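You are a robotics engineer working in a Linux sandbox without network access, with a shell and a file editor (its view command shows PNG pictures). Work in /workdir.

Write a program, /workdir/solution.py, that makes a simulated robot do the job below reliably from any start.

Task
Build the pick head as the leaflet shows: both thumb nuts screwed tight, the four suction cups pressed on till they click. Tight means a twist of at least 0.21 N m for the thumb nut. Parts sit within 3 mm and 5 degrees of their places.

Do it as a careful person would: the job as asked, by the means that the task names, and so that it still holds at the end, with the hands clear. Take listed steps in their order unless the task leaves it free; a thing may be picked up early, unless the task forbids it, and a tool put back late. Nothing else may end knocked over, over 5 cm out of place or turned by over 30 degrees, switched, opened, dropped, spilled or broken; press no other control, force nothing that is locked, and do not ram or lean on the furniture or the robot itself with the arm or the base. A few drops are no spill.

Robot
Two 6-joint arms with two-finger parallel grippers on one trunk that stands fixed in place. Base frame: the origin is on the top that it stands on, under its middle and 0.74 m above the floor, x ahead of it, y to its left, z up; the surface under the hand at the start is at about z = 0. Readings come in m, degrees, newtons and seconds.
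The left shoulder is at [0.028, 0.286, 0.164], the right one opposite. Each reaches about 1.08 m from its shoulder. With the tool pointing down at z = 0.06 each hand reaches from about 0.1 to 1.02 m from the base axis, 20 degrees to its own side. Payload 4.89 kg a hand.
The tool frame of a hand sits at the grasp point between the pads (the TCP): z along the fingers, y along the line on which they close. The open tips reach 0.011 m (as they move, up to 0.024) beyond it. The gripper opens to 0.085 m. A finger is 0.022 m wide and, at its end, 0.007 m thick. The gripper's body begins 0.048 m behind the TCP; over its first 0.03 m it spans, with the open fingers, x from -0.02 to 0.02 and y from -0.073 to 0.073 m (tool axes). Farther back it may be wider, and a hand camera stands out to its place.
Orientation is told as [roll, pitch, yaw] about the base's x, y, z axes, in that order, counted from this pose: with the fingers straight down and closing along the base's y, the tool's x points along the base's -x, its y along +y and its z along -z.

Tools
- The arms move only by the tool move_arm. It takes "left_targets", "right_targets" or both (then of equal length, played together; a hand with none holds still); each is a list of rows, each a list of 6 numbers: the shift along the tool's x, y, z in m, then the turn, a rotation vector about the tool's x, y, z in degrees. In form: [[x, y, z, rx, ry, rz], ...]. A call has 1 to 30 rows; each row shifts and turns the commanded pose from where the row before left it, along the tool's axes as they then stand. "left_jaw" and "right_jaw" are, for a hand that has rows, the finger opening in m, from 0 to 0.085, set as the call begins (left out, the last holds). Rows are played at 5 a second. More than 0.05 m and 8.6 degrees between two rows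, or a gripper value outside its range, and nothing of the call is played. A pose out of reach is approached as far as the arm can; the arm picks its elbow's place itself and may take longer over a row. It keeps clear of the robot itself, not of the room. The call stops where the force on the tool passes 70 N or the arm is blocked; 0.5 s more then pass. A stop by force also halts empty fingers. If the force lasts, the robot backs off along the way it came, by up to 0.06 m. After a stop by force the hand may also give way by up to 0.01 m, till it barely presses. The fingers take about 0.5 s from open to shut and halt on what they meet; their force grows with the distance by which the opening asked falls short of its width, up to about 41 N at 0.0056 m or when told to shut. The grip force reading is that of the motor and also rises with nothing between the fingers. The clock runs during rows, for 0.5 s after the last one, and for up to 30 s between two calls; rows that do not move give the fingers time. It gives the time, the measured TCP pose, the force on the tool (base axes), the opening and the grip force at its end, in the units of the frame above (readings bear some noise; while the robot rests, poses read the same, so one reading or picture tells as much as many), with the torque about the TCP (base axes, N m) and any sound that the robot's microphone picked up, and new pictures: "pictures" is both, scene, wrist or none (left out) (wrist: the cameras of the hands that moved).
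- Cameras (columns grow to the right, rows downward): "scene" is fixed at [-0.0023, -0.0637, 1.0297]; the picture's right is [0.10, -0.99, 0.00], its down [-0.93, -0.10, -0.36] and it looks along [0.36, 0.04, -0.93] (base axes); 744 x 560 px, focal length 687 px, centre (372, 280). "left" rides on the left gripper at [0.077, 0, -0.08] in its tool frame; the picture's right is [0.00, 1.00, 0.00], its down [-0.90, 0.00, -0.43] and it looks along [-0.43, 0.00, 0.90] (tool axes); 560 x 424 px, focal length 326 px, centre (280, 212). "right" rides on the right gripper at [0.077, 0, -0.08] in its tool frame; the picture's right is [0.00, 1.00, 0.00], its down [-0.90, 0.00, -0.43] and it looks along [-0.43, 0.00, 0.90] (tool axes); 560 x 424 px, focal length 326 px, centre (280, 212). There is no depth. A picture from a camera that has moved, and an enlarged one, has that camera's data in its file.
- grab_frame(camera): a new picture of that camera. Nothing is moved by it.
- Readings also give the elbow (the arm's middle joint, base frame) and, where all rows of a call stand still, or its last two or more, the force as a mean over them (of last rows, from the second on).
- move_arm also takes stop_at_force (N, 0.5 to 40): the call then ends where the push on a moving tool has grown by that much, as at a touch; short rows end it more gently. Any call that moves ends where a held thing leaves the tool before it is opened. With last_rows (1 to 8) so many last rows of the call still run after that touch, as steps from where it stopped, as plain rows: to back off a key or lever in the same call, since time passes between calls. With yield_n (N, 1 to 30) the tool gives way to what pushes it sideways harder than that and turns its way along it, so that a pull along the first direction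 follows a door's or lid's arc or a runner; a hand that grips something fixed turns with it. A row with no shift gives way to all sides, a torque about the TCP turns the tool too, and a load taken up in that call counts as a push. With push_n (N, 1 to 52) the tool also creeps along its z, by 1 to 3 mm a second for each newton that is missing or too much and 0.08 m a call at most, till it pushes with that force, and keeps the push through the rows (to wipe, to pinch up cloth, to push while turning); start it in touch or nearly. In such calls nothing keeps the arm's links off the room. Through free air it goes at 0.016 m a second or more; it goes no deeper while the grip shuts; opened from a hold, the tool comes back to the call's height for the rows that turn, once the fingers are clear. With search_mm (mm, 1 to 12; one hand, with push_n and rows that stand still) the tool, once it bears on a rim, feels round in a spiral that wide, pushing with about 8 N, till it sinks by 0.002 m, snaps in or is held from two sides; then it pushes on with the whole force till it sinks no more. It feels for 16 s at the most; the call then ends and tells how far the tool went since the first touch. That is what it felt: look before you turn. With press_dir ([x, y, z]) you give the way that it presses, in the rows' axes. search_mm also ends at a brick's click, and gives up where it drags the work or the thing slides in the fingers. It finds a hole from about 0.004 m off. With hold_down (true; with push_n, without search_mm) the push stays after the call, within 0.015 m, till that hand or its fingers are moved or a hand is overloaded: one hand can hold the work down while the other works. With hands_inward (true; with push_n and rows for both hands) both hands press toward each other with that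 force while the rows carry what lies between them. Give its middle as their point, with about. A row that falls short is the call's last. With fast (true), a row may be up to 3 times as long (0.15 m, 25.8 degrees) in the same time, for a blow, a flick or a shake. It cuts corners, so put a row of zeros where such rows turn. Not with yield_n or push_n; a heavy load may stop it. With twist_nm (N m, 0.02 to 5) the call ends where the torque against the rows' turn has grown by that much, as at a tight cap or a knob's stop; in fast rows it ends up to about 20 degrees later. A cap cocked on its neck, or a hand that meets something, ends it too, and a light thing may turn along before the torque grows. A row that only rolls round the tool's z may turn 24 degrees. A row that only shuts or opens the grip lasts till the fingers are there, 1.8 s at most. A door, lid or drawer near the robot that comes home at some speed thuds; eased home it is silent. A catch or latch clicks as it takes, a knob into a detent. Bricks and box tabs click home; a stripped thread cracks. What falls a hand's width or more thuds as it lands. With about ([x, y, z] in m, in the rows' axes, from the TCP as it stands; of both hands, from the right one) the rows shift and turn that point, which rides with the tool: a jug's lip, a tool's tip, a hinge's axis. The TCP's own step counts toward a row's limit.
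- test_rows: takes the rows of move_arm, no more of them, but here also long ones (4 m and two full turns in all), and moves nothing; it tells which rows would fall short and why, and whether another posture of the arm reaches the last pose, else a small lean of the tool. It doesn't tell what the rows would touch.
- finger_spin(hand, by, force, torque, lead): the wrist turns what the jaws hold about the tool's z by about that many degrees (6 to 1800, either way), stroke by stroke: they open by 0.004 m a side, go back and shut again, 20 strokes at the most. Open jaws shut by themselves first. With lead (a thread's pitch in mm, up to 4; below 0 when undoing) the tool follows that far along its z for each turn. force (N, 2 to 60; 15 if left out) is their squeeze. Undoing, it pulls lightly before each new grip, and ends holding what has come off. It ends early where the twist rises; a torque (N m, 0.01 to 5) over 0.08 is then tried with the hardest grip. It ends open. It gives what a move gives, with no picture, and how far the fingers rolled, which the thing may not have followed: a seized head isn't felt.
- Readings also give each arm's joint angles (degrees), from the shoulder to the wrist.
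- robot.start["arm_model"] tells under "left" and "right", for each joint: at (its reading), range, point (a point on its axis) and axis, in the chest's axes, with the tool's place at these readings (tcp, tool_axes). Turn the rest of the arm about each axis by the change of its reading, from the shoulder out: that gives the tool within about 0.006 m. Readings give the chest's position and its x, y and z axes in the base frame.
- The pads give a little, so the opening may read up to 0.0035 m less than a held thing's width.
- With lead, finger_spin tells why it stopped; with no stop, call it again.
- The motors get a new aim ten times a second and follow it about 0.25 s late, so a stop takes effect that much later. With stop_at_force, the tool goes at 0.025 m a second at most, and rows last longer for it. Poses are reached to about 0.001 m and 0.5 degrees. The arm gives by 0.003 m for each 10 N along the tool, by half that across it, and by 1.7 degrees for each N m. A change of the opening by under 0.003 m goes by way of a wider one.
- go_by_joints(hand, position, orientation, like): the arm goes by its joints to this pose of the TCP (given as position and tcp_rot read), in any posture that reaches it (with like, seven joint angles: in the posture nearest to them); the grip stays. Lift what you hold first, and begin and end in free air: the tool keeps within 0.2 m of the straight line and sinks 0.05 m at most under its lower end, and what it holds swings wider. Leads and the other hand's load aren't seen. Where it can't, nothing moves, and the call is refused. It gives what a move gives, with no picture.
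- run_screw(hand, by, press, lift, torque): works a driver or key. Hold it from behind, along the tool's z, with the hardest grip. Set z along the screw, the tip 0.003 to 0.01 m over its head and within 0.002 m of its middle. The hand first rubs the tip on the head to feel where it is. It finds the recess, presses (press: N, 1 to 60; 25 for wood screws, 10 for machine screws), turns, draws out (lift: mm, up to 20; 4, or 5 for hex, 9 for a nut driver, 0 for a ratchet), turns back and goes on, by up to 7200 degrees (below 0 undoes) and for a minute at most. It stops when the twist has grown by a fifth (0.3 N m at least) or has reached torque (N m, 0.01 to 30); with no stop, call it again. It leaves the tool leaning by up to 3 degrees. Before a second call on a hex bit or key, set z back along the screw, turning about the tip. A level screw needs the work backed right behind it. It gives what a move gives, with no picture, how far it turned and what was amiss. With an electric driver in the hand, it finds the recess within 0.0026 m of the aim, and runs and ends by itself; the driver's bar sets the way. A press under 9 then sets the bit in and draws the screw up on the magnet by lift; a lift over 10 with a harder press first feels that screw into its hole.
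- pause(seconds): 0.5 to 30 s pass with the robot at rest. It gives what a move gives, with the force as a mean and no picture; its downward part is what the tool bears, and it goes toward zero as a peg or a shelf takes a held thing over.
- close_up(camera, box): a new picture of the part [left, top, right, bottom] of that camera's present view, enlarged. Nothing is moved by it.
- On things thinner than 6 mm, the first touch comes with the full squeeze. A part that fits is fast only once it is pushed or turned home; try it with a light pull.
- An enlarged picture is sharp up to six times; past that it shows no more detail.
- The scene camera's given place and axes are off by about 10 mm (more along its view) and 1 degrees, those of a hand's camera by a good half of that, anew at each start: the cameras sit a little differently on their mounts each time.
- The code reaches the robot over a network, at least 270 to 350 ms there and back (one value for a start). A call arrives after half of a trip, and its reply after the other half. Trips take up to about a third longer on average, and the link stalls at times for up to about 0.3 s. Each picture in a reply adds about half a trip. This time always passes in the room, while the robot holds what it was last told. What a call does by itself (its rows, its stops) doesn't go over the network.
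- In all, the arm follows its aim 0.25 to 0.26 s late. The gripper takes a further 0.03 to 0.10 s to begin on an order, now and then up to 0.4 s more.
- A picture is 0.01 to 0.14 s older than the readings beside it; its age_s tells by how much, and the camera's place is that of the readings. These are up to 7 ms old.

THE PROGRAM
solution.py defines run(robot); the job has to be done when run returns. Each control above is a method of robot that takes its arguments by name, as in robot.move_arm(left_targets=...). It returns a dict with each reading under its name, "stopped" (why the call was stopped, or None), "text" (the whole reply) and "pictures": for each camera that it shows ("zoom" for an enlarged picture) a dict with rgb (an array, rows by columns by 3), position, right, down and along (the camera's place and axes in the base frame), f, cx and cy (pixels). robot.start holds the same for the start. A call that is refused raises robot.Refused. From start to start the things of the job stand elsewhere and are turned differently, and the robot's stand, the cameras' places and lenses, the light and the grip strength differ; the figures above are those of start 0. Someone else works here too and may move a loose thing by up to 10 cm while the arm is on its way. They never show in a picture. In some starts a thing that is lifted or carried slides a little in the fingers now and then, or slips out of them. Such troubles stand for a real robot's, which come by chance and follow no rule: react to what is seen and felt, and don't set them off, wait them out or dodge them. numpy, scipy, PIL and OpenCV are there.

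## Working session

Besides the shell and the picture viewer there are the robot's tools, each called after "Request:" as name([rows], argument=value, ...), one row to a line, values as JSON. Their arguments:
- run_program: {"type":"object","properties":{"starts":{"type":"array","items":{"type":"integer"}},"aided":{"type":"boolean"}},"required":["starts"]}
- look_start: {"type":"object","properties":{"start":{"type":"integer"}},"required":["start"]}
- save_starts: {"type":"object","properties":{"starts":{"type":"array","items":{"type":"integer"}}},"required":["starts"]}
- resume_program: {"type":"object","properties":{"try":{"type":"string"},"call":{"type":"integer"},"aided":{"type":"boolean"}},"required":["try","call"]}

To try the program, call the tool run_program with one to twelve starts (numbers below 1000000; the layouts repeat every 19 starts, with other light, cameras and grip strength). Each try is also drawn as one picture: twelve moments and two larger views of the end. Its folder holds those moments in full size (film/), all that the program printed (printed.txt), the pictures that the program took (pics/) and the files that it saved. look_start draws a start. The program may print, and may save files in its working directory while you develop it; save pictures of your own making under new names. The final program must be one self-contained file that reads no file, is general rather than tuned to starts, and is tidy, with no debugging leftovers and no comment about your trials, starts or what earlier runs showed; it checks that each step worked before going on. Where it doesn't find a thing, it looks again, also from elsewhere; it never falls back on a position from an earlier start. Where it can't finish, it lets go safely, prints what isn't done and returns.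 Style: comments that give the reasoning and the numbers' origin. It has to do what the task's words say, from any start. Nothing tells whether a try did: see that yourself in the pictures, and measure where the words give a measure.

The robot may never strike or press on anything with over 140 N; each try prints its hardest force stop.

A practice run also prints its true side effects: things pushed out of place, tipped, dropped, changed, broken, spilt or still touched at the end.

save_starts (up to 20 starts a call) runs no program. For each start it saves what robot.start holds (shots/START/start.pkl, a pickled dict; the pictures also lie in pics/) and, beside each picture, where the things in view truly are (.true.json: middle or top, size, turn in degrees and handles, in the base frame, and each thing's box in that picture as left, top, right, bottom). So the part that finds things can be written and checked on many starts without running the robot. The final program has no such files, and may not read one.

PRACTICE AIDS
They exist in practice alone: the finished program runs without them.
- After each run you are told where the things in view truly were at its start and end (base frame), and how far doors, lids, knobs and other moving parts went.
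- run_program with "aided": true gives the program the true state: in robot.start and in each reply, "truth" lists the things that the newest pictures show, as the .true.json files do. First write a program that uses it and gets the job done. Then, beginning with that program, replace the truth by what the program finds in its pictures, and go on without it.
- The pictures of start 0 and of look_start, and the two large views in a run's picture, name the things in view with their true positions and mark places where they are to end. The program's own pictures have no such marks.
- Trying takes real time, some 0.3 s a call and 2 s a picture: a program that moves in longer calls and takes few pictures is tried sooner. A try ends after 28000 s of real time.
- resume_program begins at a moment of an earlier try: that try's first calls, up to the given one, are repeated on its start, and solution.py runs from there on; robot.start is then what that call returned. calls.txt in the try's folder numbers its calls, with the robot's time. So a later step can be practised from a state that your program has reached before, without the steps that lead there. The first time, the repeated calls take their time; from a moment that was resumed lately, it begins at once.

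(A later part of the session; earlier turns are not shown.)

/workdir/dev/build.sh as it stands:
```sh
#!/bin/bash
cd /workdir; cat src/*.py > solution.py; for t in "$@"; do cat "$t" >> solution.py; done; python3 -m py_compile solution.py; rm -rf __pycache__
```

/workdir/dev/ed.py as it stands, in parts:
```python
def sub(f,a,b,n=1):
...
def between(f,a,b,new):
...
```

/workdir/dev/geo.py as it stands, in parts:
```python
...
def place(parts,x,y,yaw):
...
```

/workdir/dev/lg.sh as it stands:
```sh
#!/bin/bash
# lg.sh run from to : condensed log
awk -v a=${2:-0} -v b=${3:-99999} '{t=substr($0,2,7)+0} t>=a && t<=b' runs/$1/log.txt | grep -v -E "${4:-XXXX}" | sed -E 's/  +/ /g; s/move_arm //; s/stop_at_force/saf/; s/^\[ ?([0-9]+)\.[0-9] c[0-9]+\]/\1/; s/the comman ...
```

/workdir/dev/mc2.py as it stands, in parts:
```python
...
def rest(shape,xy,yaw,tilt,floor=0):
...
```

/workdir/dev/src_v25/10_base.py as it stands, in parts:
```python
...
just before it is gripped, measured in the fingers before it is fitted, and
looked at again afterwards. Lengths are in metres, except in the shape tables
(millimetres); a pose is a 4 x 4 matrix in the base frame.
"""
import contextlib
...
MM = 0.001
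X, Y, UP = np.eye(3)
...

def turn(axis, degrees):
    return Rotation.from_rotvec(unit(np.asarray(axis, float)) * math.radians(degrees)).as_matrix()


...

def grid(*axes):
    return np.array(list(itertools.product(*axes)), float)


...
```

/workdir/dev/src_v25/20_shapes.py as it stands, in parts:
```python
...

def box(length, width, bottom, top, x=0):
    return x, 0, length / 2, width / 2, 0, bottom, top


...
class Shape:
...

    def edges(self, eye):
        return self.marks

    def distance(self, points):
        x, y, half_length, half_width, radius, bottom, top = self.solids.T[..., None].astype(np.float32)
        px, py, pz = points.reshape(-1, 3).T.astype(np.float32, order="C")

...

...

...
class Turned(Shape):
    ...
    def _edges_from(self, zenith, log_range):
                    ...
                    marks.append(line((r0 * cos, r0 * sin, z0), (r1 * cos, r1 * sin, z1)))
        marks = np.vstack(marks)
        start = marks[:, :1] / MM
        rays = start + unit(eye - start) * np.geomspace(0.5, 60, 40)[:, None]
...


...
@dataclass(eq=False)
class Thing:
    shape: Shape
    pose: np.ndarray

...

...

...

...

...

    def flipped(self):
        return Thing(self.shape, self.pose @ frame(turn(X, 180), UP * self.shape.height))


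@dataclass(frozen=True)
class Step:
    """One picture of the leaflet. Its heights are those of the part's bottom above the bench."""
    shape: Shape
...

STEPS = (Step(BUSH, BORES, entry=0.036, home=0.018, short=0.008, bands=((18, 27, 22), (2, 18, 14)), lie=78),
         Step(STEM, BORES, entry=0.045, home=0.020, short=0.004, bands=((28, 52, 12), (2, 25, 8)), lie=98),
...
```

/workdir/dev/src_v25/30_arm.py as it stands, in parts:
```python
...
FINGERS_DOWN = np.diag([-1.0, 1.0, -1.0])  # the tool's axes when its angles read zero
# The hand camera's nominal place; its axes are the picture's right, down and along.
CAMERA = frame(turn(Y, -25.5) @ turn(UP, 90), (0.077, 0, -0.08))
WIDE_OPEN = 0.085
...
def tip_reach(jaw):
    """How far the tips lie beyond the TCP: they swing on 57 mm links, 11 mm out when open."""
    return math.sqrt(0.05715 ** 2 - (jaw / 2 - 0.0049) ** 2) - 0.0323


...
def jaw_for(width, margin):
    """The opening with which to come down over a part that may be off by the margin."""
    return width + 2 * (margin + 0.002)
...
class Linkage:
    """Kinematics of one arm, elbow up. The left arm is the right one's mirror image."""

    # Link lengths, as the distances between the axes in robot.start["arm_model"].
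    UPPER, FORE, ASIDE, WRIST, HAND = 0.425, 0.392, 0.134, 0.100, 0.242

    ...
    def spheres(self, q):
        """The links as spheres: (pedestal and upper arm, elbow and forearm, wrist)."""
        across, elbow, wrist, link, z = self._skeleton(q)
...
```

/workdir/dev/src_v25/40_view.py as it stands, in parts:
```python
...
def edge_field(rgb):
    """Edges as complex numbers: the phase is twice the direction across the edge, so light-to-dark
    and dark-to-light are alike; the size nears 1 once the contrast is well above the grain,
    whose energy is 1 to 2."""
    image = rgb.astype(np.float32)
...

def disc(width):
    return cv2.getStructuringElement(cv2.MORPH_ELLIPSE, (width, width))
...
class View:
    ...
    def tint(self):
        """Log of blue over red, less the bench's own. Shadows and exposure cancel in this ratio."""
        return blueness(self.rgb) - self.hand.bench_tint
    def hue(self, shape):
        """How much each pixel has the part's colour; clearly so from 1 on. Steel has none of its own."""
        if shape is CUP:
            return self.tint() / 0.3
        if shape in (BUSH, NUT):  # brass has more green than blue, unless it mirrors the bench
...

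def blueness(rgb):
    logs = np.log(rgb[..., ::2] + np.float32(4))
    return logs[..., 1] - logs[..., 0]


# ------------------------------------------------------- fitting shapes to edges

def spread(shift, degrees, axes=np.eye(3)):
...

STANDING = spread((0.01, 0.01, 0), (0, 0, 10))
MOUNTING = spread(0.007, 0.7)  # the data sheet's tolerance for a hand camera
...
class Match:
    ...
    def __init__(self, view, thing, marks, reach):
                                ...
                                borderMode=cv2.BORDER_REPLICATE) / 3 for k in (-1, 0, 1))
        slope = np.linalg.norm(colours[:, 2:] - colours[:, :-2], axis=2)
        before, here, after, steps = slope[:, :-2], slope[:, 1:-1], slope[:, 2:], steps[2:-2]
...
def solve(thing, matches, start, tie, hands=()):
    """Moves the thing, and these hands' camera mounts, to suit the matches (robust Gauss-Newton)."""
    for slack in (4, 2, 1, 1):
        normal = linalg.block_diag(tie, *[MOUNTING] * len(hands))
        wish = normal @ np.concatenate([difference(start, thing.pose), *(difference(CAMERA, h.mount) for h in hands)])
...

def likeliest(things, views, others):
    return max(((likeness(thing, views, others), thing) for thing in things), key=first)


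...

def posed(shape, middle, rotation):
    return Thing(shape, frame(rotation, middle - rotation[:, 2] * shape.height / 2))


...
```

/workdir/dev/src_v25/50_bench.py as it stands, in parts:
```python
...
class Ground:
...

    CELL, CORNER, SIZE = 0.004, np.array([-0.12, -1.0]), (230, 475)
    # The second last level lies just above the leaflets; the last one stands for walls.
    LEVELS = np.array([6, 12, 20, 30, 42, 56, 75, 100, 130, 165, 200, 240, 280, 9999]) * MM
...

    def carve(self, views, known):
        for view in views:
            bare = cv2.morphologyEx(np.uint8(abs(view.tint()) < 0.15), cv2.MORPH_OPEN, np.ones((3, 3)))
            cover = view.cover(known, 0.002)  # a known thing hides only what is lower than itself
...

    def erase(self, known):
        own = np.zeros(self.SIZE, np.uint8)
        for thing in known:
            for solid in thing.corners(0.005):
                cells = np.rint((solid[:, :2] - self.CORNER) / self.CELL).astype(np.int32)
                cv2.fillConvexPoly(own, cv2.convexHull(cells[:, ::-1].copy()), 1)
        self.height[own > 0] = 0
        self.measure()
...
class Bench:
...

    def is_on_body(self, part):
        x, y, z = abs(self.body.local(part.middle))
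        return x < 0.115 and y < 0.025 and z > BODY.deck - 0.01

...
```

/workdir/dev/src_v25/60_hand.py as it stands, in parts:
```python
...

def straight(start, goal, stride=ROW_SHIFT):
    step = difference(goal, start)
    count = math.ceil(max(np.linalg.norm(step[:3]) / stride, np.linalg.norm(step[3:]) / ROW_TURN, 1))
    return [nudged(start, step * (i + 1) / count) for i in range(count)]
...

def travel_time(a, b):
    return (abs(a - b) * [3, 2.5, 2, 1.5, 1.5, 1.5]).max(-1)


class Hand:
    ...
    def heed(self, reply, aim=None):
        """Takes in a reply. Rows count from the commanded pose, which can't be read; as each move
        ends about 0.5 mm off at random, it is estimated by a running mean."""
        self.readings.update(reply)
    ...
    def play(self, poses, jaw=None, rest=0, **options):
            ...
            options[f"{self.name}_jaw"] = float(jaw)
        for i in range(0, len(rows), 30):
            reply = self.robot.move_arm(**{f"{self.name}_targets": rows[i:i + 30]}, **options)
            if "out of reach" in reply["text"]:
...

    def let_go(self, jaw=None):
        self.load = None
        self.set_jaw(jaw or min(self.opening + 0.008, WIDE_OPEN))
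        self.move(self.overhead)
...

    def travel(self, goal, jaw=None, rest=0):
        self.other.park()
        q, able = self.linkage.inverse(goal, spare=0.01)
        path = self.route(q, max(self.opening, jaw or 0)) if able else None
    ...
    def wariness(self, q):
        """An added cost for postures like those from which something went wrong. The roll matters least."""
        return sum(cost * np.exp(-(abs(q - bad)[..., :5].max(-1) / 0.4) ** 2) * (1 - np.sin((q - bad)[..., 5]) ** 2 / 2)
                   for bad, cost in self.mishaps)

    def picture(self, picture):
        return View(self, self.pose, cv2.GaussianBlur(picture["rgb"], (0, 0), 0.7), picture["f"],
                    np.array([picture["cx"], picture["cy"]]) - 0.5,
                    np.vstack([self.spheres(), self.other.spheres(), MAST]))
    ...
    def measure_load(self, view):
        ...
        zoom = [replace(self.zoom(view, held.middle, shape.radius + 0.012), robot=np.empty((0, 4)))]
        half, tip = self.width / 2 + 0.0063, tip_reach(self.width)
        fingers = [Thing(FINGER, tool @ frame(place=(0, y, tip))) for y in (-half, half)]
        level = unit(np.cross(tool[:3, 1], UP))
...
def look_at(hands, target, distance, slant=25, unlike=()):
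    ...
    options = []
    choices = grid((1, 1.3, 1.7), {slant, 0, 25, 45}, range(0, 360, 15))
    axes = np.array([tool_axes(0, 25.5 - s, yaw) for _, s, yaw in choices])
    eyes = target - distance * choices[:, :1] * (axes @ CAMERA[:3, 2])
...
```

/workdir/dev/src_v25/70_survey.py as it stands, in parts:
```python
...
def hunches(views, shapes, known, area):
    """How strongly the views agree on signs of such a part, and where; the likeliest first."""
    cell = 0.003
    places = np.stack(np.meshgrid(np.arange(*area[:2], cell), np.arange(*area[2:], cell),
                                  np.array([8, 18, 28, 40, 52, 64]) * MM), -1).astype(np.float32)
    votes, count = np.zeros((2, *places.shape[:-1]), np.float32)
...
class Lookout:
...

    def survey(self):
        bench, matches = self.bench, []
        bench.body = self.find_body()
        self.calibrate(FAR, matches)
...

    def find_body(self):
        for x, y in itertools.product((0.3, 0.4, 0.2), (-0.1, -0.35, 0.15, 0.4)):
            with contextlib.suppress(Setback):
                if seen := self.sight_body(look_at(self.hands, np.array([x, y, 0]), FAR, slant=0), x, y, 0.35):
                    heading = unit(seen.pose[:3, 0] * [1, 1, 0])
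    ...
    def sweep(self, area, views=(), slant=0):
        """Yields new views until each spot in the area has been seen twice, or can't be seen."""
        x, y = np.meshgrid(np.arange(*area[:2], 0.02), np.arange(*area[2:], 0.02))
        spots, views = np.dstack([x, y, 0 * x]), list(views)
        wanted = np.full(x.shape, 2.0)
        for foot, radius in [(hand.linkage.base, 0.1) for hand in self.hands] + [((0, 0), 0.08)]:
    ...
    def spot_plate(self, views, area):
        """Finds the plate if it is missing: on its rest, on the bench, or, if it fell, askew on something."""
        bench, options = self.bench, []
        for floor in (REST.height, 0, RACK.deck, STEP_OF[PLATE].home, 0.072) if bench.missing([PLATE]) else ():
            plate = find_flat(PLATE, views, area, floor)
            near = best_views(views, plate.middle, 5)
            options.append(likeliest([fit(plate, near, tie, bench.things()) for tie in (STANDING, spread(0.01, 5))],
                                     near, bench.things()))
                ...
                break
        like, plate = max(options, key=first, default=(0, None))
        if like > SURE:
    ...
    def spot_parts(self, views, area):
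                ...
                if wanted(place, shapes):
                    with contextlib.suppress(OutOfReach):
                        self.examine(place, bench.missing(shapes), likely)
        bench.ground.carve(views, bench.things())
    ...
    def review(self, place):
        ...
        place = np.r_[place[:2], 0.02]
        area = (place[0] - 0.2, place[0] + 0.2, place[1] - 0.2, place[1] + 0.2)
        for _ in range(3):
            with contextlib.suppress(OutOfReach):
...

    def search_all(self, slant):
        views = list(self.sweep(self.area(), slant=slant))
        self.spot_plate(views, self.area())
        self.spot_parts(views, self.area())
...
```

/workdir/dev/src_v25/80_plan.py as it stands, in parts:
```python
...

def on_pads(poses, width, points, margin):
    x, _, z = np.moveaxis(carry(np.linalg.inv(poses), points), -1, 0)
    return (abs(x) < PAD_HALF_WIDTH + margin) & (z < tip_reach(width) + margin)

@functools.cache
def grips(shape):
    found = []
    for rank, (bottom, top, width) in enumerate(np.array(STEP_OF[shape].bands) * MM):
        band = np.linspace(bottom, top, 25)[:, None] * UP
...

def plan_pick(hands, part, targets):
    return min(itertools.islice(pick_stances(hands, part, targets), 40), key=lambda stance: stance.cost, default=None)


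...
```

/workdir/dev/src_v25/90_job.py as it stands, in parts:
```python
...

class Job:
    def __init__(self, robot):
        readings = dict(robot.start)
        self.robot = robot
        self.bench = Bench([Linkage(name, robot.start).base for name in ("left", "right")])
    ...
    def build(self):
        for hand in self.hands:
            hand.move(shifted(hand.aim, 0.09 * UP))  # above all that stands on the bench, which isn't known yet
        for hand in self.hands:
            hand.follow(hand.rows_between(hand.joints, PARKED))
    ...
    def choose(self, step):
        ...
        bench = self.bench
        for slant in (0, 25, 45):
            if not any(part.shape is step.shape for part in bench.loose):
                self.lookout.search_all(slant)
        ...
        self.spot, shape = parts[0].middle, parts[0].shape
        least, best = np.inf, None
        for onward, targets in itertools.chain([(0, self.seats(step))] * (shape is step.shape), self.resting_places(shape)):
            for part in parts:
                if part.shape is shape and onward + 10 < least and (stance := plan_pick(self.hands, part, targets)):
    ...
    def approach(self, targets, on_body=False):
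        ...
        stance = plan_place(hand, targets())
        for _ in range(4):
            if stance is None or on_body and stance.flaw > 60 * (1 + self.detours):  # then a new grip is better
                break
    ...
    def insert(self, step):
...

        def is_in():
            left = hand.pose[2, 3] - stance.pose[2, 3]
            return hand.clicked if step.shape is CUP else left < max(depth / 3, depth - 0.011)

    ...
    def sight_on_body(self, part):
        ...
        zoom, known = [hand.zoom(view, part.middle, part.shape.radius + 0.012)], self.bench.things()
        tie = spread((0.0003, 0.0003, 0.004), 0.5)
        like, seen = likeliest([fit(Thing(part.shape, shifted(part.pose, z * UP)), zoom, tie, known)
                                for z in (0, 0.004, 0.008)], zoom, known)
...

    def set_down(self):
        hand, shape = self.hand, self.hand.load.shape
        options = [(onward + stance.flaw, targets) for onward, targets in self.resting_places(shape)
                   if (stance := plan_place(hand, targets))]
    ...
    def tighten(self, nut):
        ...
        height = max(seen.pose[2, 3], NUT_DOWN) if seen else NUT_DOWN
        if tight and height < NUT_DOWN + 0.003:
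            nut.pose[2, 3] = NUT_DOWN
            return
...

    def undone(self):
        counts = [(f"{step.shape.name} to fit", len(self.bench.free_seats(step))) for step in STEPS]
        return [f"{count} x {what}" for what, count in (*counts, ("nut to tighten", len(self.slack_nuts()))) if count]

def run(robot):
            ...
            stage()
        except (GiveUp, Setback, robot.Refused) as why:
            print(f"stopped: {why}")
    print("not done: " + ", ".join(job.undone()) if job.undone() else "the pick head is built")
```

```bash
cd /workdir/dev && cat > tidy1.py <<'E'
from ed import *
# ---- base
sub('src/10_base.py','''looked at again afterwards. Lengths are in metres, except in the shape tables
(millimetres); a pose is a 4 x 4 matrix in the base frame.
"""''','''looked at again afterwards. After a setback (a part has been moved, has slipped
out or won't go in) the robot looks round and plans anew from what it sees.

Lengths are in metres, except in the shape tables (millimetres). A pose is a
4 x 4 matrix, in the base frame unless said otherwise; q stands for an arm's
six joint angles in radians.
"""''')
sub('src/10_base.py','''def turn(axis, degrees):
''','''def turn(axis, degrees):
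    """The rotation matrix for so many degrees about the axis."""
''')
sub('src/10_base.py','''def grid(*axes):
''','''def grid(*axes):
    """All combinations of the values, one to a row."""
''')
# ---- shapes
sub('src/20_shapes.py','''def box(length''','''# A solid is a rounded prism: (x, y, half length, half width, corner radius, bottom, top).

def box(length''')
sub('src/20_shapes.py','''    def edges(self, eye):
        return self.marks

    def distance(self, points):
''','''    def edges(self, _eye):
        return self.marks

    def distance(self, points):
        """From each point to the surface; negative inside."""
''')
sub('src/20_shapes.py','''        marks = np.vstack(marks)
        start''','''        # A mark is hidden if its sight line passes through the part.
        marks = np.vstack(marks)
        start''')
sub('src/20_shapes.py','''class Thing:
''','''class Thing:
    """A shape at a pose."""
''')
between('src/20_shapes.py','''
    def flipped(self):''','''

@dataclass(frozen=True)''','')
sub('src/20_shapes.py','''STEPS = (Step(BUSH''','''# The heights follow from the shapes. A bush hangs by its flange on the body's top (36 mm), a stem by its
# collar on the bush (45). The plate passes the stems' tips (78.5) and lies on the studs' shoulders (49).
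# A nut drops over a stud's tip (71) until the thread starts (64), and a cup covers a stem's 7 mm nipple.
STEPS = (Step(BUSH''')
# ---- arm
sub('src/30_arm.py','''    """How far the tips lie beyond the TCP: they swing on 57 mm links, 11 mm out when open."""''',
 '''    """How far the tips lie beyond the TCP. They swing on 57 mm links: 11 mm when open, 24 mm when shut."""''')
sub('src/30_arm.py','''    """The opening with which to come down over a part that may be off by the margin."""''',
 '''    """The opening with which to come down over a part that may be off by the margin; 2 mm a side are the least."""''')
sub('src/30_arm.py','''    """Kinematics of one arm, elbow up. The left arm is the right one's mirror image."""''',
 '''    """Kinematics of one arm, elbow up. The left arm is the right one's mirror image.

    The joints are: swing about the vertical; lift, bend and tip in the arm's plane; sway out of it; roll.
    """''')
sub('src/30_arm.py','''        """The links as spheres: (pedestal and upper arm, elbow and forearm, wrist)."""''',
 '''        """The links as spheres, sized from pictures: (pedestal and upper arm, elbow and forearm, wrist)."""''')
# ---- view
sub('src/40_view.py','''    """Edges as complex numbers: the phase is twice the direction across the edge, so light-to-dark
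    and dark-to-light are alike; the size nears 1 once the contrast is well above the grain,
    whose energy is 1 to 2."""''','''    """The picture's edges as complex numbers.

    The phase is twice the direction across the edge, so light-to-dark and dark-to-light are alike.
    The size nears 1 once the contrast is well above the grain, whose energy is 1 to 2.
    """''')
sub('src/40_view.py','''        if shape is CUP:
            return self.tint() / 0.3''','''        if shape is CUP:  # a far deeper blue than the bench, whose own tint varies by about 0.15
            return self.tint() / 0.3''')
between('src/40_view.py','''def blueness(rgb):''','''# ------------------------------------------------------- fitting''','')
sub('src/40_view.py','''def disc(width):''','''def blueness(rgb):
    """Log of blue over red. Adding 4 keeps the grain in dark pixels from swamping it."""
    logs = np.log(rgb[..., ::2] + np.float32(4))
    return logs[..., 1] - logs[..., 0]


def disc(width):''')
sub('src/40_view.py','''        """Log of blue over red, less the bench's own. Shadows and exposure cancel in this ratio."""''',
'''        """Each pixel's blueness, less the bench's own. Shadows and exposure cancel in this ratio."""''')
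sub('src/40_view.py','''STANDING = spread((0.01, 0.01, 0), (0, 0, 10))''','''STANDING = spread((0.01, 0.01, 0), (0, 0, 10))  # free to slide and turn on its floor, but not to rise or tip''')
sub('src/40_view.py','''        slope = np.linalg.norm(colours''','''        # The peak of the colour's slope across each mark, refined by a parabola through its neighbours.
        slope = np.linalg.norm(colours''')
sub('src/40_view.py','''    for slack in (4, 2, 1, 1):
''','''    for slack in (4, 2, 1, 1):  # outliers count less with each round
''')
sub('src/40_view.py','''def likeliest(things, views, others):
''','''def likeliest(things, views, others):
    """The one that the views show best, as (likeness, thing)."""
''')
sub('src/40_view.py','''def posed(shape, middle, rotation):
''','''def posed(shape, middle, rotation):
    """A thing given by its middle instead of its origin."""
''')
# ---- bench
sub('src/50_bench.py','''    CELL, CORNER, SIZE = 0.004, np.array([-0.12, -1.0]), (230, 475)
''','''    CELL, CORNER, SIZE = 0.004, np.array([-0.12, -1.0]), (230, 475)  # all that the hands can get to
''')
sub('src/50_bench.py','''    def carve(self, views, known):
''','''    def carve(self, views, known):
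        """Lowers the map wherever the views looked through to the bench or to a known thing."""
''')
sub('src/50_bench.py','''    def erase(self, known):
''','''    def erase(self, known):
        """Takes the known things out of the map; their shapes are kept clear of more exactly."""
''')
sub('src/50_bench.py','''    def distance(self, points):
        above''','''    def distance(self, points):
        """From each point to the nearest of the map's cells, the bench top and the side walls."""
        above''')
sub('src/50_bench.py','''    def is_on_body(self, part):
        x, y, z = abs(self.body.local(part.middle))
        return x < 0.115 and y < 0.025 and z > BODY.deck - 0.01''','''    def is_on_body(self, part):
        x, y, z = abs(self.body.local(part.middle))
        return x < 0.115 and y < 0.025 and z > BODY.deck - 0.01  # over the block, or partly in a bore''')
# ---- hand
sub('src/60_hand.py','''def straight(start, goal, stride=ROW_SHIFT):
''','''def straight(start, goal, stride=ROW_SHIFT):
    """The poses, one to a row, on the straight way to the goal."""
''')
sub('src/60_hand.py','''def travel_time(a, b):
''','''def travel_time(a, b):
    """Seconds between two postures. The joints near the shoulder carry the hand farther, so need more rows."""
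''')
sub('src/60_hand.py','''        """Takes in a reply. Rows count from the commanded pose, which can't be read; as each move
        ends about 0.5 mm off at random, it is estimated by a running mean."""''','''        """Takes in a reply, and raises a setback if the held part is gone.

        Rows count from the commanded pose, which can't be read. As each move ends up to 1 mm
        off it at random, it is estimated by a running mean.
        """''')
sub('src/60_hand.py','''        for i in range(0, len(rows), 30):
''','''        for i in range(0, len(rows), 30):  # the most that one call takes
''')
sub('src/60_hand.py','''    def let_go(self, jaw=None):
''','''    def let_go(self, jaw=None):
        """Opens only a little, so as not to touch the neighbours, and rises clear."""
''')
sub('src/60_hand.py','''    def travel(self, goal, jaw=None, rest=0):
''','''    def travel(self, goal, jaw=None, rest=0):
        """Goes to the pose by a way that is clear of everything known."""
''')
sub('src/60_hand.py','''        """An added cost for postures like those from which something went wrong. The roll matters least."""
        return sum(cost * np.exp(-(abs(q - bad)[..., :5].max(-1) / 0.4) ** 2) * (1 - np.sin((q - bad)[..., 5]) ** 2 / 2)
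                   for bad, cost in self.mishaps)''','''        """An added cost for postures within about 0.4 radians of one from which something went wrong."""
        total = 0
        for bad, cost in self.mishaps:
            apart, roll = abs(q - bad)[..., :5].max(-1), (q - bad)[..., 5]  # the roll matters least
            total += cost * np.exp(-(apart / 0.4) ** 2) * (1 - np.sin(roll) ** 2 / 2)
        return total''')
sub('src/60_hand.py','''    def picture(self, picture):
''','''    def picture(self, picture):
        """The view for a camera's picture, smoothed against grain; its pixel indices count from their middles."""
''')
sub('src/60_hand.py','''        half, tip = self.width / 2 + 0.0063, tip_reach(self.width)
''','''        half, tip = self.width / 2 + 0.0063, tip_reach(self.width)  # the pads sink in by 0.7 mm
''')
sub('src/60_hand.py','''    choices = grid((1, 1.3, 1.7), {slant, 0, 25, 45}, range(0, 360, 15))
    axes = np.array([tool_axes(0, 25.5 - s, yaw) for _, s, yaw in choices])''','''    choices = grid((1, 1.3, 1.7), {slant, 0, 25, 45}, range(0, 360, 15))  # times the distance, slant, yaw
    axes = np.array([tool_axes(0, CAMERA_TILT - s, yaw) for _, s, yaw in choices])''')
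sub('src/30_arm.py','''# The hand camera's nominal place; its axes are the picture's right, down and along.
CAMERA = frame(turn(Y, -25.5) @ turn(UP, 90), (0.077, 0, -0.08))''','''# The hand camera's place by the data sheet; its axes are the picture's right, down and along.
CAMERA_TILT = 25.5
CAMERA = frame(turn(Y, -CAMERA_TILT) @ turn(UP, 90), (0.077, 0, -0.08))''')
# ---- survey
sub('src/70_survey.py','''    for thing in known:
        if thing.shape in TRAYS:
            votes[thing.distance(places - 0.005 * UP) < -0.001] = 0
    peaks''','''    for thing in known:
        if thing.shape in TRAYS:
            votes[thing.distance(places - 0.005 * UP) < -0.001] = 0
    # One peak to a part's size (7 cells are 21 mm). Steel gives weaker signs than the colours do.
    peaks''')
sub('src/70_survey.py','''    cell = 0.003
    places = np.stack(np.meshgrid(np.arange(*area[:2], cell), np.arange(*area[2:], cell),
                                  np.array([8, 18, 28, 40, 52, 64]) * MM), -1).astype(np.float32)''','''    cell, heights = 0.003, np.array([8, 18, 28, 40, 52, 64]) * MM  # from a part on the bench to one on the body
    places = np.stack(np.meshgrid(np.arange(*area[:2], cell), np.arange(*area[2:], cell), heights), -1)
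    places = places.astype(np.float32)''')
sub('src/70_survey.py','''    def survey(self):
''','''    def survey(self):
        """Finds the body, calibrates both cameras on it, and maps the bench with all that is on it."""
''')
sub('src/70_survey.py','''    def find_body(self):
''','''    def find_body(self):
        """Looks down on one stretch of the bench after the other, from the middle outward."""
''')
sub('src/70_survey.py','''        """Yields new views until each spot in the area has been seen twice, or can't be seen."""''',
 '''        """Yields new views until each spot in the area has been seen twice, or can't be seen.

        A view counts where its pixels are under 1.5 mm, which puts five across the slimmest part.
        """''')
sub('src/70_survey.py','''        bench, options = self.bench, []
        for floor in (REST.height, 0, RACK.deck, STEP_OF[PLATE].home, 0.072) if bench.missing([PLATE]) else ():
            plate''','''        bench, options = self.bench, []
        if not bench.missing([PLATE]):
            return
        for floor in (REST.height, 0, RACK.deck, STEP_OF[PLATE].home, STEP_OF[CUP].home):  # the last: on the stems
            plate''')
sub('src/70_survey.py','''        like, plate = max(options, key=first, default=(0, None))''','''        like, plate = max(options, key=first)''')
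sub('src/70_survey.py','''                    with contextlib.suppress(OutOfReach):
                        self.examine(''','''                    with contextlib.suppress(Setback):
                        self.examine(''')
sub('src/70_survey.py','''        area = (place[0] - 0.2, place[0] + 0.2, place[1] - 0.2, place[1] + 0.2)
''','''        # Twice the 0.1 m by which someone may move a thing, as a dropped one also bounces and rolls.
        area = (place[0] - 0.2, place[0] + 0.2, place[1] - 0.2, place[1] + 0.2)
''')
sub('src/70_survey.py','''    def search_all(self, slant):
''','''    def search_all(self, slant):
        """Looks the whole bench over again for the missing parts."""
''')
# ---- plan
sub('src/80_plan.py','''def on_pads(poses, width, points, margin):
''','''def on_pads(poses, width, points, margin):
    """For each tool pose, which of the points lie between the pads, these being larger by the margin."""
''')
sub('src/80_plan.py','''def grips(shape):
    found = []''','''def grips(shape):
    """All ways to hold the part: across one of its bands, with at least 3 mm of it on the pads, or by its ends."""
    found = []''')
sub('src/80_plan.py','''def plan_pick(hands, part, targets):
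''','''def plan_pick(hands, part, targets):
    """The best stance for picking the part up and taking it to one of the targets; or None."""
''')
# ---- job
sub('src/90_job.py','''class Job:
    def''','''class Job:
    """Works through the leaflet, one hand at a time."""

    def''')
sub('src/90_job.py','''        for hand in self.hands:
            hand.follow(hand.rows_between(hand.joints, PARKED))''','''        for hand in self.hands:
            with contextlib.suppress(Setback):  # it is parked by a planned way then, before the other one works
                hand.follow(hand.rows_between(hand.joints, PARKED))''')
sub('src/90_job.py','''        for slant in (0, 25, 45):
''','''        for slant in (0, 25, 45):  # what can't be seen from above may show from the side
''')
sub('src/90_job.py','''        least, best = np.inf, None
        for onward, targets in itertools.chain([(0, self.seats(step))] * (shape is step.shape), self.resting_places(shape)):
''','''        # The seats are tried first; a detour is planned only if it might be clearly less flawed.
        direct = [(0, self.seats(step))] if shape is step.shape else []
        least, best = np.inf, None
        for onward, targets in itertools.chain(direct, self.resting_places(shape)):
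''')
sub('src/90_job.py','''        for _ in range(4):
            if stance is None or''','''        for _ in range(4):  # until measuring moves the stance by less than 20 mm
            if stance is None or''')
sub('src/90_job.py','''        def is_in():
''','''        def is_in():
            """A cup has to click; any other part has to be so deep that it slides the rest of the way."""
''')
sub('src/90_job.py','''        tie = spread((0.0003, 0.0003, 0.004), 0.5)
''','''        tie = spread((0.0003, 0.0003, 0.004), 0.5)  # its hole or pin leaves only its height in doubt
''')
sub('src/90_job.py','''    def set_down(self):
''','''    def set_down(self):
        """Puts the held part down in the open and looks how it has come to rest."""
''')
sub('src/90_job.py','''        if tight and height < NUT_DOWN + 0.003:
''','''        if tight and height < NUT_DOWN + 0.003:  # the task's tolerance; tight any higher, it would be jammed
''')
sub('src/90_job.py','''    def undone(self):
''','''    def undone(self):
        """What remains to be done, in words."""
''')
sub('src/90_job.py','''        except (GiveUp, Setback, robot.Refused) as why:
            print(f"stopped: {why}")''','''        except Exception as why:  # whatever has stopped the work, the hands still have to be cleared
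            print(f"stopped: {why!r}")''')
E
python3 tidy1.py && cd .. && awk 'length>120 {print FILENAME":"FNR": "length}' src/*.py; python3 dev/unused.py; grep -n "blurred(" src/*.py | head -5; sed -n '/def marks/,/fitting shapes/p' src/40_view.py | tail -8; sed -n '/def corners(self, margin=0.0):/,/class Step/p' src/20_shapes.py | tail -8
```

```text
never read: ['_', '_eye', 'run']
edges {'_eye'}
src/40_view.py:22:def blurred(image, sigma):
src/40_view.py:24:        return blurred(image.real, sigma) + 1j * blurred(image.imag, sigma)
src/40_view.py:239:        self.spectrum = fft.fft2(blurred(field.astype(np.complex64), 1.0), self.padded)
        for other in others:
            if math.dist(other.middle, middle) < other.shape.radius + thing.shape.radius + 0.03:
                rays = points[:, None] + unit(self.eye - points)[:, None] * np.geomspace(0.002, 0.1, 28)[:, None]
                shown &= other.distance(rays).min(1) > -0.2 * MM
        return marks[shown]


# ------------------------------------------------------- fitting shapes to edges
        return self.shape.distance(self.local(points))

    def corners(self, margin=0.0):
        return carry(self.pose, self.shape.corners(margin))


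@dataclass(frozen=True)
class Step:
```

```bash
cd /workdir && cat >> dev/tail_log.py <<'E'
def _tbw(name):
    f = getattr(Job, name)
    def g(self):
        try: return f(self)
        except (GiveUp, Setback): raise
        except Exception: print(_tb.format_exc()[-900:]); raise
    setattr(Job, name, g)
_tbw('build'); _tbw('finish')
E
dev/build.sh dev/tail_log.py && cd dev && OMP_NUM_THREADS=1 timeout 100 python3 -c "
import sys; sys.path.insert(0,'/workdir/dev')
src=''.join(open(f).read() for f in sorted(__import__('glob').glob('/workdir/src/*.py')))
g={'__name__':'__main__'}; exec(src,g); print(g['CAMERA'].round(3), len(g['grips'](g['STEM'])))"
```

```text
[[ 0.    -0.903 -0.431  0.077]
 [ 1.     0.     0.     0.   ]
 [ 0.    -0.431  0.903 -0.08 ]
 [ 0.     0.     0.     1.   ]] 1694
```

Request:
run_program(starts=[39,40,41,49,80,75,83,111], aided=false)

```text
start 39: the program ran to its end; ended at 1164 s after 357 calls; force stops 0; side effects: none; picture: runs/026_start39/film.png
truly, at the start (base frame, m): guide bush middle [0.444, 0.158, 0.014], turned -66.0 degrees; nozzle stem middle [0.153, 0.097, 0.029], turned -98.0 degrees; guide bush middle [0.194, 0.041, 0.014], turned 53.0 degrees; nozzle stem middle [0.206, 0.167, 0.029], turned -49.0 degrees; guide bush middle [0.432, 0.247, 0.014], turned -104.0 degrees; nozzle stem middle [0.195, 0.376, 0.029], turned -82.0 degrees; guide bush middle [0.415, 0.344, 0.014], turned 32.0 degrees; nozzle stem middle [0.373, 0.113, 0.029], turned -22.0 degrees; keeper plate middle [0.426, -0.023, 0.018], turned -86.0 degrees; suction cup middle [0.357, 0.031, 0.009], turned -35.0 degrees; suction cup middle [0.483, -0.231, 0.009], turned -79.0 degrees; suction cup middle [0.343, -0.149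, 0.009], turned -14.0 degrees; suction cup middle [0.126, -0.205, 0.019], turned 134.0 degrees; thumb nut middle [0.191, -0.296, 0.017], turned 14.0 degrees; thumb nut middle [0.524, -0.222, 0.007], turned -97.0 degrees; leaflet middle [0.583, 0.045, 0.133], turned -92.0 degrees
truly, at the end (base frame, m): nozzle stem middle [0.276, 0.024, 0.049], turned -121.0 degrees; nozzle stem middle [0.277, -0.049, 0.049], turned -71.0 degrees; nozzle stem middle [0.277, -0.013, 0.049], turned -99.0 degrees; nozzle stem middle [0.276, 0.06, 0.049], turned -10.0 degrees; keeper plate middle [0.277, 0.005, 0.053], turned -89.0 degrees; suction cup middle [0.276, 0.024, 0.081], turned -28.0 degrees; suction cup middle [0.276, 0.06, 0.081], turned -37.0 degrees; suction cup middle [0.277, -0.049, 0.081], turned -36.0 degrees; suction cup middle [0.277, -0.013, 0.081], turned 110.0 degrees; thumb nut middle [0.276, 0.106, 0.064], turned 30.0 degrees; thumb nut middle [0.277, -0.094, 0.064], turned -114.0 degrees
[202] setback: the fingers didn't get the guide bush
[1163] the pick head is built
[1163] fitted 15 real 1757 cpu 101 calls 357

start 40: the program ran to its end; ended at 986 s after 345 calls; force stops 0; side effects: none; picture: runs/026_start40/film.png
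truly, at the start (base frame, m): guide bush middle [0.379, 0.241, 0.014], turned 104.0 degrees; nozzle stem middle [0.086, 0.051, 0.029], turned 146.0 degrees; guide bush middle [0.206, 0.204, 0.014], turned 49.0 degrees; nozzle stem middle [0.141, 0.143, 0.029], turned -75.0 degrees; guide bush middle [0.216, 0.156, 0.014], turned -143.0 degrees; nozzle stem middle [0.193, 0.043, 0.029], turned 38.0 degrees; guide bush middle [0.388, 0.068, 0.014], turned -56.0 degrees; nozzle stem middle [0.452, 0.101, 0.029], turned -95.0 degrees; keeper plate middle [0.378, -0.082, 0.018], turned -100.0 degrees; suction cup middle [0.464, 0.031, 0.009], turned -176.0 degrees; suction cup middle [0.158, -0.172, 0.009], turned 177.0 degrees; suction cup middle [0.171, -0.26, 0.009], turned 12.0 degrees; suction cup middle [0.446, -0.237, 0.009], turned 19.0 degrees; thumb nut middle [0.512, -0.346, 0.007], turned -78.0 degrees; thumb nut middle [0.137, -0.303, 0.007], turned 1.0 degrees; leaflet middle [0.611, -0.025, 0.133], turned -92.0 degrees
truly, at the end (base frame, m): nozzle stem middle [0.278, -0.15, 0.049], turned 77.0 degrees; nozzle stem middle [0.278, -0.113, 0.049], turned -179.0 degrees; nozzle stem middle [0.277, -0.041, 0.049], turned 44.0 degrees; nozzle stem middle [0.278, -0.077, 0.049], turned -149.0 degrees; keeper plate middle [0.277, -0.095, 0.053], turned -90.0 degrees; suction cup middle [0.277, -0.041, 0.081], turned -143.0 degrees; suction cup middle [0.278, -0.15, 0.081], turned -173.0 degrees; suction cup middle [0.278, -0.113, 0.081], turned 30.0 degrees; suction cup middle [0.278, -0.077, 0.081], turned 14.0 degrees; thumb nut middle [0.277, 0.004, 0.064], turned -60.0 degrees; thumb nut middle [0.277, -0.196, 0.064], turned -4.0 degrees
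[171] setback: the fingers didn't get the guide bush
[985] the pick head is built
[985] fitted 15 real 1416 cpu 102 calls 345

start 41: the program ran to its end; ended at 918 s after 327 calls; force stops 0; side effects: none; picture: runs/026_start41/film.png
truly, at the start (base frame, m): guide bush middle [0.277, 0.359, 0.014], turned 100.0 degrees; nozzle stem middle [0.407, 0.264, 0.029], turned -112.0 degrees; nozzle stem middle [0.284, 0.155, 0.036], turned 117.0 degrees; guide bush middle [0.189, 0.061, 0.014], turned -14.0 degrees; nozzle stem middle [0.177, 0.109, 0.029], turned -48.0 degrees; guide bush middle [0.443, -0.044, 0.014], turned -53.0 degrees; nozzle stem middle [0.347, -0.122, 0.029], turned 68.0 degrees; keeper plate middle [0.389, 0.085, 0.018], turned -87.0 degrees; suction cup middle [0.196, -0.031, 0.009], turned 34.0 degrees; suction cup middle [0.124, 0.009, 0.009], turned 101.0 degrees; suction cup middle [0.384, -0.061, 0.009], turned 80.0 degrees; suction cup middle [0.171, -0.131, 0.009], turned -164.0 degrees; thumb nut middle [0.391, -0.111, 0.007], turned 90.0 degrees; thumb nut middle [0.156, -0.27, 0.007], turned 97.0 degrees; red plug-in card middle [0.39, 0.478, 0.028], turned 0.0 degrees; heat sink middle [0.343, 0.46, 0.018], turned -90.0 degrees
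truly, at the end (base frame, m): nozzle stem middle [0.278, 0.024, 0.049], turned 119.0 degrees; nozzle stem middle [0.277, 0.061, 0.049], turned -28.0 degrees; keeper plate middle [0.278, 0.006, 0.053], turned -90.0 degrees; suction cup middle [0.279, -0.047, 0.081], turned 55.0 degrees; suction cup middle [0.277, 0.061, 0.081], turned 156.0 degrees; suction cup middle [0.278, -0.012, 0.081], turned 100.0 degrees; suction cup middle [0.278, 0.024, 0.081], turned -108.0 degrees; thumb nut middle [0.278, -0.094, 0.064], turned 41.0 degrees; thumb nut middle [0.277, 0.106, 0.064], turned 51.0 degrees
[917] the pick head is built
[917] fitted 15 real 1327 cpu 101 calls 327

start 49: the program ran to its end; ended at 1025 s after 360 calls; force stops 0; side effects: none; picture: runs/026_start49/film.png
truly, at the start (base frame, m): guide bush middle [0.199, 0.294, 0.014], turned -111.0 degrees; nozzle stem middle [0.406, 0.151, 0.029], turned -43.0 degrees; guide bush middle [0.446, 0.071, 0.014], turned -44.0 degrees; nozzle stem middle [0.11, 0.181, 0.029], turned -24.0 degrees; guide bush middle [0.224, 0.158, 0.014], turned 57.0 degrees; nozzle stem middle [0.284, 0.216, 0.036], turned 162.0 degrees; nozzle stem middle [0.393, 0.201, 0.029], turned 145.0 degrees; keeper plate middle [0.38, -0.032, 0.018], turned -89.0 degrees; suction cup middle [0.337, -0.337, 0.019], turned -10.0 degrees; suction cup middle [0.47, -0.224, 0.009], turned -174.0 degrees; suction cup middle [0.556, -0.252, 0.009], turned -4.0 degrees; suction cup middle [0.192, -0.302, 0.009], turned 137.0 degrees; thumb nut middle [0.153, 0.051, 0.007], turned -92.0 degrees; thumb nut middle [0.135, -0.084, 0.007], turned -138.0 degrees; leaflet middle [0.593, 0.015, 0.133], turned -92.0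 degrees; red plug-in card middle [0.39, 0.478, 0.028], turned 0.0 degrees
truly, at the end (base frame, m): guide bush middle [0.279, 0.023, 0.032], turned -116.0 degrees; nozzle stem middle [0.279, 0.058, 0.049], turned -90.0 degrees; guide bush middle [0.278, -0.014, 0.032], turned -66.0 degrees; nozzle stem middle [0.278, -0.014, 0.049], turned -92.0 degrees; guide bush middle [0.279, 0.058, 0.032], turned 79.0 degrees; guide bush middle [0.278, -0.05, 0.032], turned 126.0 degrees; nozzle stem middle [0.278, 0.023, 0.049], turned 166.0 degrees; keeper plate middle [0.278, 0.004, 0.053], turned -91.0 degrees; suction cup middle [0.278, -0.014, 0.081], turned 12.0 degrees; suction cup middle [0.278, -0.05, 0.081], turned 164.0 degrees; suction cup middle [0.278, 0.023, 0.081], turned -11.0 degrees; suction cup middle [0.279, 0.058, 0.081], turned 158.0 degrees; thumb nut middle [0.28, 0.105, 0.064], turned -145.0 degrees; thumb nut middle [0.278, -0.095, 0.064], turned -158.0 degrees
[238] setback: the guide bush has left the fingers
[1025] the pick head is built
[1025] fitted 15 real 1480 cpu 104 calls 360

start 80: the program ran to its end; ended at 1061 s after 343 calls; force stops 0; side effects: none; picture: runs/026_start80/film.png
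truly, at the start (base frame, m): nozzle stem middle [0.321, 0.206, 0.029], turned -152.0 degrees; guide bush middle [0.148, 0.012, 0.014], turned 131.0 degrees; nozzle stem middle [0.364, 0.297, 0.008], turned 121.0 degrees; guide bush middle [0.351, 0.247, 0.014], turned 104.0 degrees; nozzle stem middle [0.343, 0.402, 0.029], turned -180.0 degrees; nozzle stem middle [0.139, 0.101, 0.029], turned -26.0 degrees; keeper plate middle [0.369, 0.042, 0.018], turned -79.0 degrees; suction cup middle [0.11, -0.163, 0.009], turned -123.0 degrees; suction cup middle [0.145, -0.118, 0.009], turned 62.0 degrees; suction cup middle [0.314, -0.108, 0.009], turned 128.0 degrees; suction cup middle [0.371, -0.15, 0.009], turned -63.0 degrees; thumb nut middle [0.065, -0.278, 0.007], turned 41.0 degrees; thumb nut middle [0.117, -0.233, 0.007], turned -95.0 degrees; leaflet middle [0.554, 0.027, 0.133], turned -89.0 degrees; plate rest middle [0.369, 0.042, 0.007], turned -79.0 degrees; yellow plug-in card middle [0.34, 0.562, 0.028], turned 0.0 degrees
truly, at the end (base frame, m): nozzle stem middle [0.229, 0.024, 0.049], turned -127.0 degrees; nozzle stem middle [0.228, -0.048, 0.049], turned 165.0 degrees; nozzle stem middle [0.229, -0.013, 0.049], turned 15.0 degrees; nozzle stem middle [0.229, 0.059, 0.049], turned -31.0 degrees; keeper plate middle [0.228, 0.005, 0.053], turned -90.0 degrees; suction cup middle [0.229, 0.059, 0.081], turned -150.0 degrees; suction cup middle [0.229, -0.013, 0.081], turned 96.0 degrees; suction cup middle [0.228, -0.048, 0.081], turned 102.0 degrees; suction cup middle [0.229, 0.024, 0.081], turned -59.0 degrees; thumb nut middle [0.228, 0.106, 0.064], turned -4.0 degrees; thumb nut middle [0.228, -0.094, 0.064], turned -115.0 degrees
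[1060] the pick head is built
[1060] fitted 15 real 1525 cpu 95 calls 343

start 75: the program ran to its end; ended at 1588 s after 539 calls; force stops 0; side effects: none; picture: runs/026_start75/film.png
truly, at the start (base frame, m): guide bush middle [0.22, 0.115, 0.014], turned -166.0 degrees; nozzle stem middle [0.341, 0.361, 0.01], turned 34.0 degrees; guide bush middle [0.199, -0.054, 0.014], turned 113.0 degrees; nozzle stem middle [0.13, 0.096, 0.029], turned -105.0 degrees; guide bush middle [0.346, -0.101, 0.014], turned -68.0 degrees; nozzle stem middle [0.38, 0.153, 0.029], turned -78.0 degrees; guide bush middle [0.435, 0.196, 0.014], turned 123.0 degrees; nozzle stem middle [0.15, 0.288, 0.029], turned 53.0 degrees; keeper plate middle [0.434, -0.029, 0.018], turned -104.0 degrees; suction cup middle [0.147, -0.192, 0.009], turned 83.0 degrees; suction cup middle [0.173, -0.429, 0.009], turned -58.0 degrees; suction cup middle [0.157, -0.138, 0.009], turned 21.0 degrees; suction cup middle [0.34, -0.443, 0.009], turned -94.0 degrees; thumb nut middle [0.431, -0.222, 0.007], turned -58.0 degrees; thumb nut middle [0.373, -0.247, 0.007], turned -79.0 degrees; leaflet middle [0.616, -0.036, 0.133], turned -86.0 degrees
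truly, at the end (base frame, m): nozzle stem middle [0.279, -0.099, 0.049], turned 69.0 degrees; nozzle stem middle [0.278, 0.009, 0.049], turned -117.0 degrees; nozzle stem middle [0.278, -0.027, 0.049], turned -68.0 degrees; nozzle stem middle [0.278, -0.063, 0.049], turned 87.0 degrees; keeper plate middle [0.278, -0.045, 0.053], turned -89.0 degrees; suction cup middle [0.278, -0.063, 0.081], turned 132.0 degrees; suction cup middle [0.278, 0.009, 0.081], turned -56.0 degrees; suction cup middle [0.279, -0.099, 0.081], turned 20.0 degrees; suction cup middle [0.278, -0.027, 0.081], turned 25.0 degrees; thumb nut middle [0.277, 0.056, 0.064], turned 9.0 degrees; thumb nut middle [0.279, -0.144, 0.064], turned -128.0 degrees
[1588] the pick head is built
[1588] fitted 15 real 2216 cpu 312 calls 539

start 83: the program ran to its end; ended at 1225 s after 437 calls; force stops 0; side effects: none; picture: runs/026_start83/film.png
truly, at the start (base frame, m): guide bush middle [0.211, 0.261, 0.014], turned 16.0 degrees; nozzle stem middle [0.172, 0.204, 0.029], turned -16.0 degrees; guide bush middle [0.229, 0.123, 0.014], turned -117.0 degrees; nozzle stem middle [0.381, 0.245, 0.029], turned 130.0 degrees; guide bush middle [0.336, 0.302, 0.014], turned 73.0 degrees; nozzle stem middle [0.453, 0.205, 0.029], turned 112.0 degrees; guide bush middle [0.354, 0.096, 0.014], turned -20.0 degrees; nozzle stem middle [0.378, 0.35, 0.029], turned -47.0 degrees; keeper plate middle [0.433, -0.063, 0.018], turned -94.0 degrees; suction cup middle [0.205, -0.131, 0.009], turned 170.0 degrees; suction cup middle [0.325, -0.42, 0.009], turned 105.0 degrees; suction cup middle [0.236, -0.314, 0.008], turned 101.0 degrees; thumb nut middle [0.391, -0.29, 0.007], turned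 -24.0 degrees; thumb nut middle [0.268, -0.366, 0.017], turned -83.0 degrees; leaflet middle [0.609, -0.127, 0.133], turned -93.0 degrees; red plug-in card middle [0.39, 0.428, 0.028], turned 0.0 degrees
truly, at the end (base frame, m): guide bush middle [0.278, -0.027, 0.032], turned -40.0 degrees; nozzle stem middle [0.279, 0.008, 0.049], turned -60.0 degrees; guide bush middle [0.278, -0.064, 0.032], turned -96.0 degrees; nozzle stem middle [0.278, -0.028, 0.049], turned 176.0 degrees; guide bush middle [0.278, -0.1, 0.032], turned 111.0 degrees; nozzle stem middle [0.279, -0.064, 0.049], turned 49.0 degrees; nozzle stem middle [0.278, -0.099, 0.049], turned -164.0 degrees; keeper plate middle [0.278, -0.045, 0.053], turned -91.0 degrees; suction cup middle [0.278, -0.099, 0.081], turned 162.0 degrees; suction cup middle [0.278, -0.028, 0.081], turned -25.0 degrees; suction cup middle [0.279, -0.064, 0.081], turned 135.0 degrees; suction cup middle [0.279, 0.008, 0.081], turned -125.0 degrees; thumb nut middle [0.277, -0.146, 0.064], turned -23.0 degrees; thumb nut middle [0.279, 0.054, 0.064], turned 47.0 degrees
[306] setback: the guide bush has left the fingers
[1224] the pick head is built
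[1224] fitted 15 real 1655 cpu 143 calls 437

start 111: the program ran to its end; ended at 1174 s after 361 calls; force stops 0; side effects: none; picture: runs/026_start111/film.png
truly, at the start (base frame, m): guide bush middle [0.389, 0.206, 0.014], turned 25.0 degrees; nozzle stem middle [0.15, 0.078, 0.029], turned 179.0 degrees; guide bush middle [0.401, 0.081, 0.014], turned -118.0 degrees; guide bush middle [0.327, 0.23, 0.014], turned 25.0 degrees; nozzle stem middle [0.302, 0.401, 0.029], turned -178.0 degrees; guide bush middle [0.125, 0.216, 0.014], turned -164.0 degrees; keeper plate middle [0.344, -0.033, 0.018], turned -86.0 degrees; suction cup middle [0.095, -0.096, 0.009], turned 101.0 degrees; suction cup middle [0.202, -0.157, 0.009], turned 158.0 degrees; suction cup middle [0.138, -0.202, 0.009], turned 115.0 degrees; suction cup middle [0.106, -0.026, 0.009], turned -123.0 degrees; thumb nut middle [0.028, -0.224, 0.007], turned -78.0 degrees; thumb nut middle [0.188, -0.284, 0.013], turned 127.0 degrees; leaflet middle [0.562, 0.041, 0.133], turned -95.0 degrees; plate rest middle [0.344, -0.033, 0.007], turned -86.0 degrees; pick head body middle [0.23, 0.005, 0.035], turned -90.0 degrees
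truly, at the end (base frame, m): nozzle stem middle [0.228, 0.06, 0.049], turned 151.0 degrees; nozzle stem middle [0.228, -0.048, 0.049], turned 151.0 degrees; nozzle stem middle [0.228, -0.012, 0.049], turned 6.0 degrees; nozzle stem middle [0.228, 0.024, 0.049], turned -119.0 degrees; keeper plate middle [0.228, 0.006, 0.053], turned -89.0 degrees; suction cup middle [0.228, 0.06, 0.081], turned 79.0 degrees; suction cup middle [0.228, -0.048, 0.081], turned 167.0 degrees; suction cup middle [0.228, -0.012, 0.081], turned 101.0 degrees; suction cup middle [0.228, 0.024, 0.081], turned -13.0 degrees; thumb nut middle [0.227, 0.106, 0.064], turned -126.0 degrees; thumb nut middle [0.228, -0.094, 0.064], turned 98.0 degrees
[1174] the pick head is built
[1174] fitted 15 real 1677 cpu 179 calls 361
```

```bash
cd /workdir; W=135 dev/lg.sh 026_start75 380 1010 'finger_spin|track_body|saf|stop_at|_jaw|insert' | head -90
```

```text
384 #29 seat bush [280.6 -63.2 31.6] t0.3 L0.93 
384 pick stem [130.9 96.6 29.3] t0.0 left [131. 97. 55.] lean0 jaw24 f2 w12 gf2
398 #30 _rck/recheck stem [129.8 96. 29.3] t0.0 d[-1.2 -0.6] -0.4 L0.61 
411 #31 load stem [280.6 9.9 118.8] t0.2 d[0. 0. 0.] 0.0 L0.42
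420 #34 seat stem [280.5 9.4 50.4] t0.3 L0.73 
420 pick stem [379.5 153. 29.2] t0.0 left [380. 153. 55.] lean0 jaw24 f2 w12 gf2
425 #35 _rck/recheck stem [380.2 153.2 29.2] t0.0 d[0.6 0.2] -0.0 L0.62 
438 #36 load stem [279.9 -26.4 117.7] t0.3 d[ 0. -0. 0.] 0.0 L0.47
447 #39 seat stem [280.3 -26.7 50.3] t0.6 L0.72 
447 pick stem [150. 288. 29.2] t0.0 right [150. 288. 55.] lean0 jaw24 f7 w12 gf2
465 #40 _rck/recheck stem [150. 287.8 29.2] t0.0 d[ 0. -0.2] -0.0 L0.58 
478 #41 load stem [279.7 -62.6 118.7] t0.1 d[-0. 0. 0.] 0.0 L0.47
488 #44 seat stem [279.5 -64. 49.5] t0.2 L0.77 
488 search_all
578 spot_parts
578 examine [276. 181. 40.]
597 #45 search stem [277.7 180.8 26. ] t149.7 L0.28
597 examine [273. 223. 40.]
612 #46 search stem [276.5 224.3 24. ] t149.1 L0.23
612 examine [273. 262. 40.]
631 #47 search stem [274.8 265.6 23.9] t148.5 L0.24
631 examine [276. 304. 40.]
650 #48 search stem [276.3 308.1 34.2] t30.4 L0.24
650 examine [342. 367. 8.]
673 #49 search stem [341. 361.3 8.9] t77.9 L0.47
701 #50 search stem [339. 355.5 8.8] t98.0 L0.43
701 search_all
809 spot_parts
809 examine [276. 265. 40.]
828 #51 search stem [277.7 264.3 33.2] t29.9 L0.25
828 examine [276. 307. 40.]
848 #52 search stem [273.2 306.2 23.8] t149.7 L0.26
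848 examine [279. 223. 40.]
868 #53 search stem [279. 222.2 31.9] t28.9 L0.26
868 examine [279. 184. 40.]
887 #54 search stem [275.4 179.3 22.8] t147.3 L0.22
887 examine [342. 373. 8.]
912 #55 search stem [340.8 360.9 9.2] t78.1 L0.54
912 pick stem [340.8 360.9 9.2] t78.1 right [341. 369. 31.] lean12 jaw24 f15 w12 gf7
930 #56 _rck/recheck stem [340.6 360.8 9.2] t78.1 d[-0.2 -0.1] 0.0 L0.57 
941 set_down
946 #57 load stem [439.3 219.9 76. ] t98.0 d[-0. 0. -0.] 0.0 L0.62
955 examine [440. 219. 10.]
962 #58 search stem [433.7 222.9 8.8] t98.0 L0.60
962 pick stem [433.7 222.9 8.8] t98.0 left [450. 245. 28.] lean38 jaw24 f33 w12 gf18
976 #59 _rck/recheck stem [433.6 222.5 8.8] t98.0 d[-0.1 -0.3] -0.0 L0.62 
999 #60 load stem [280.7 -98.4 120. ] t0.1 d[0. 0. 0.] 0.0 L0.65
```

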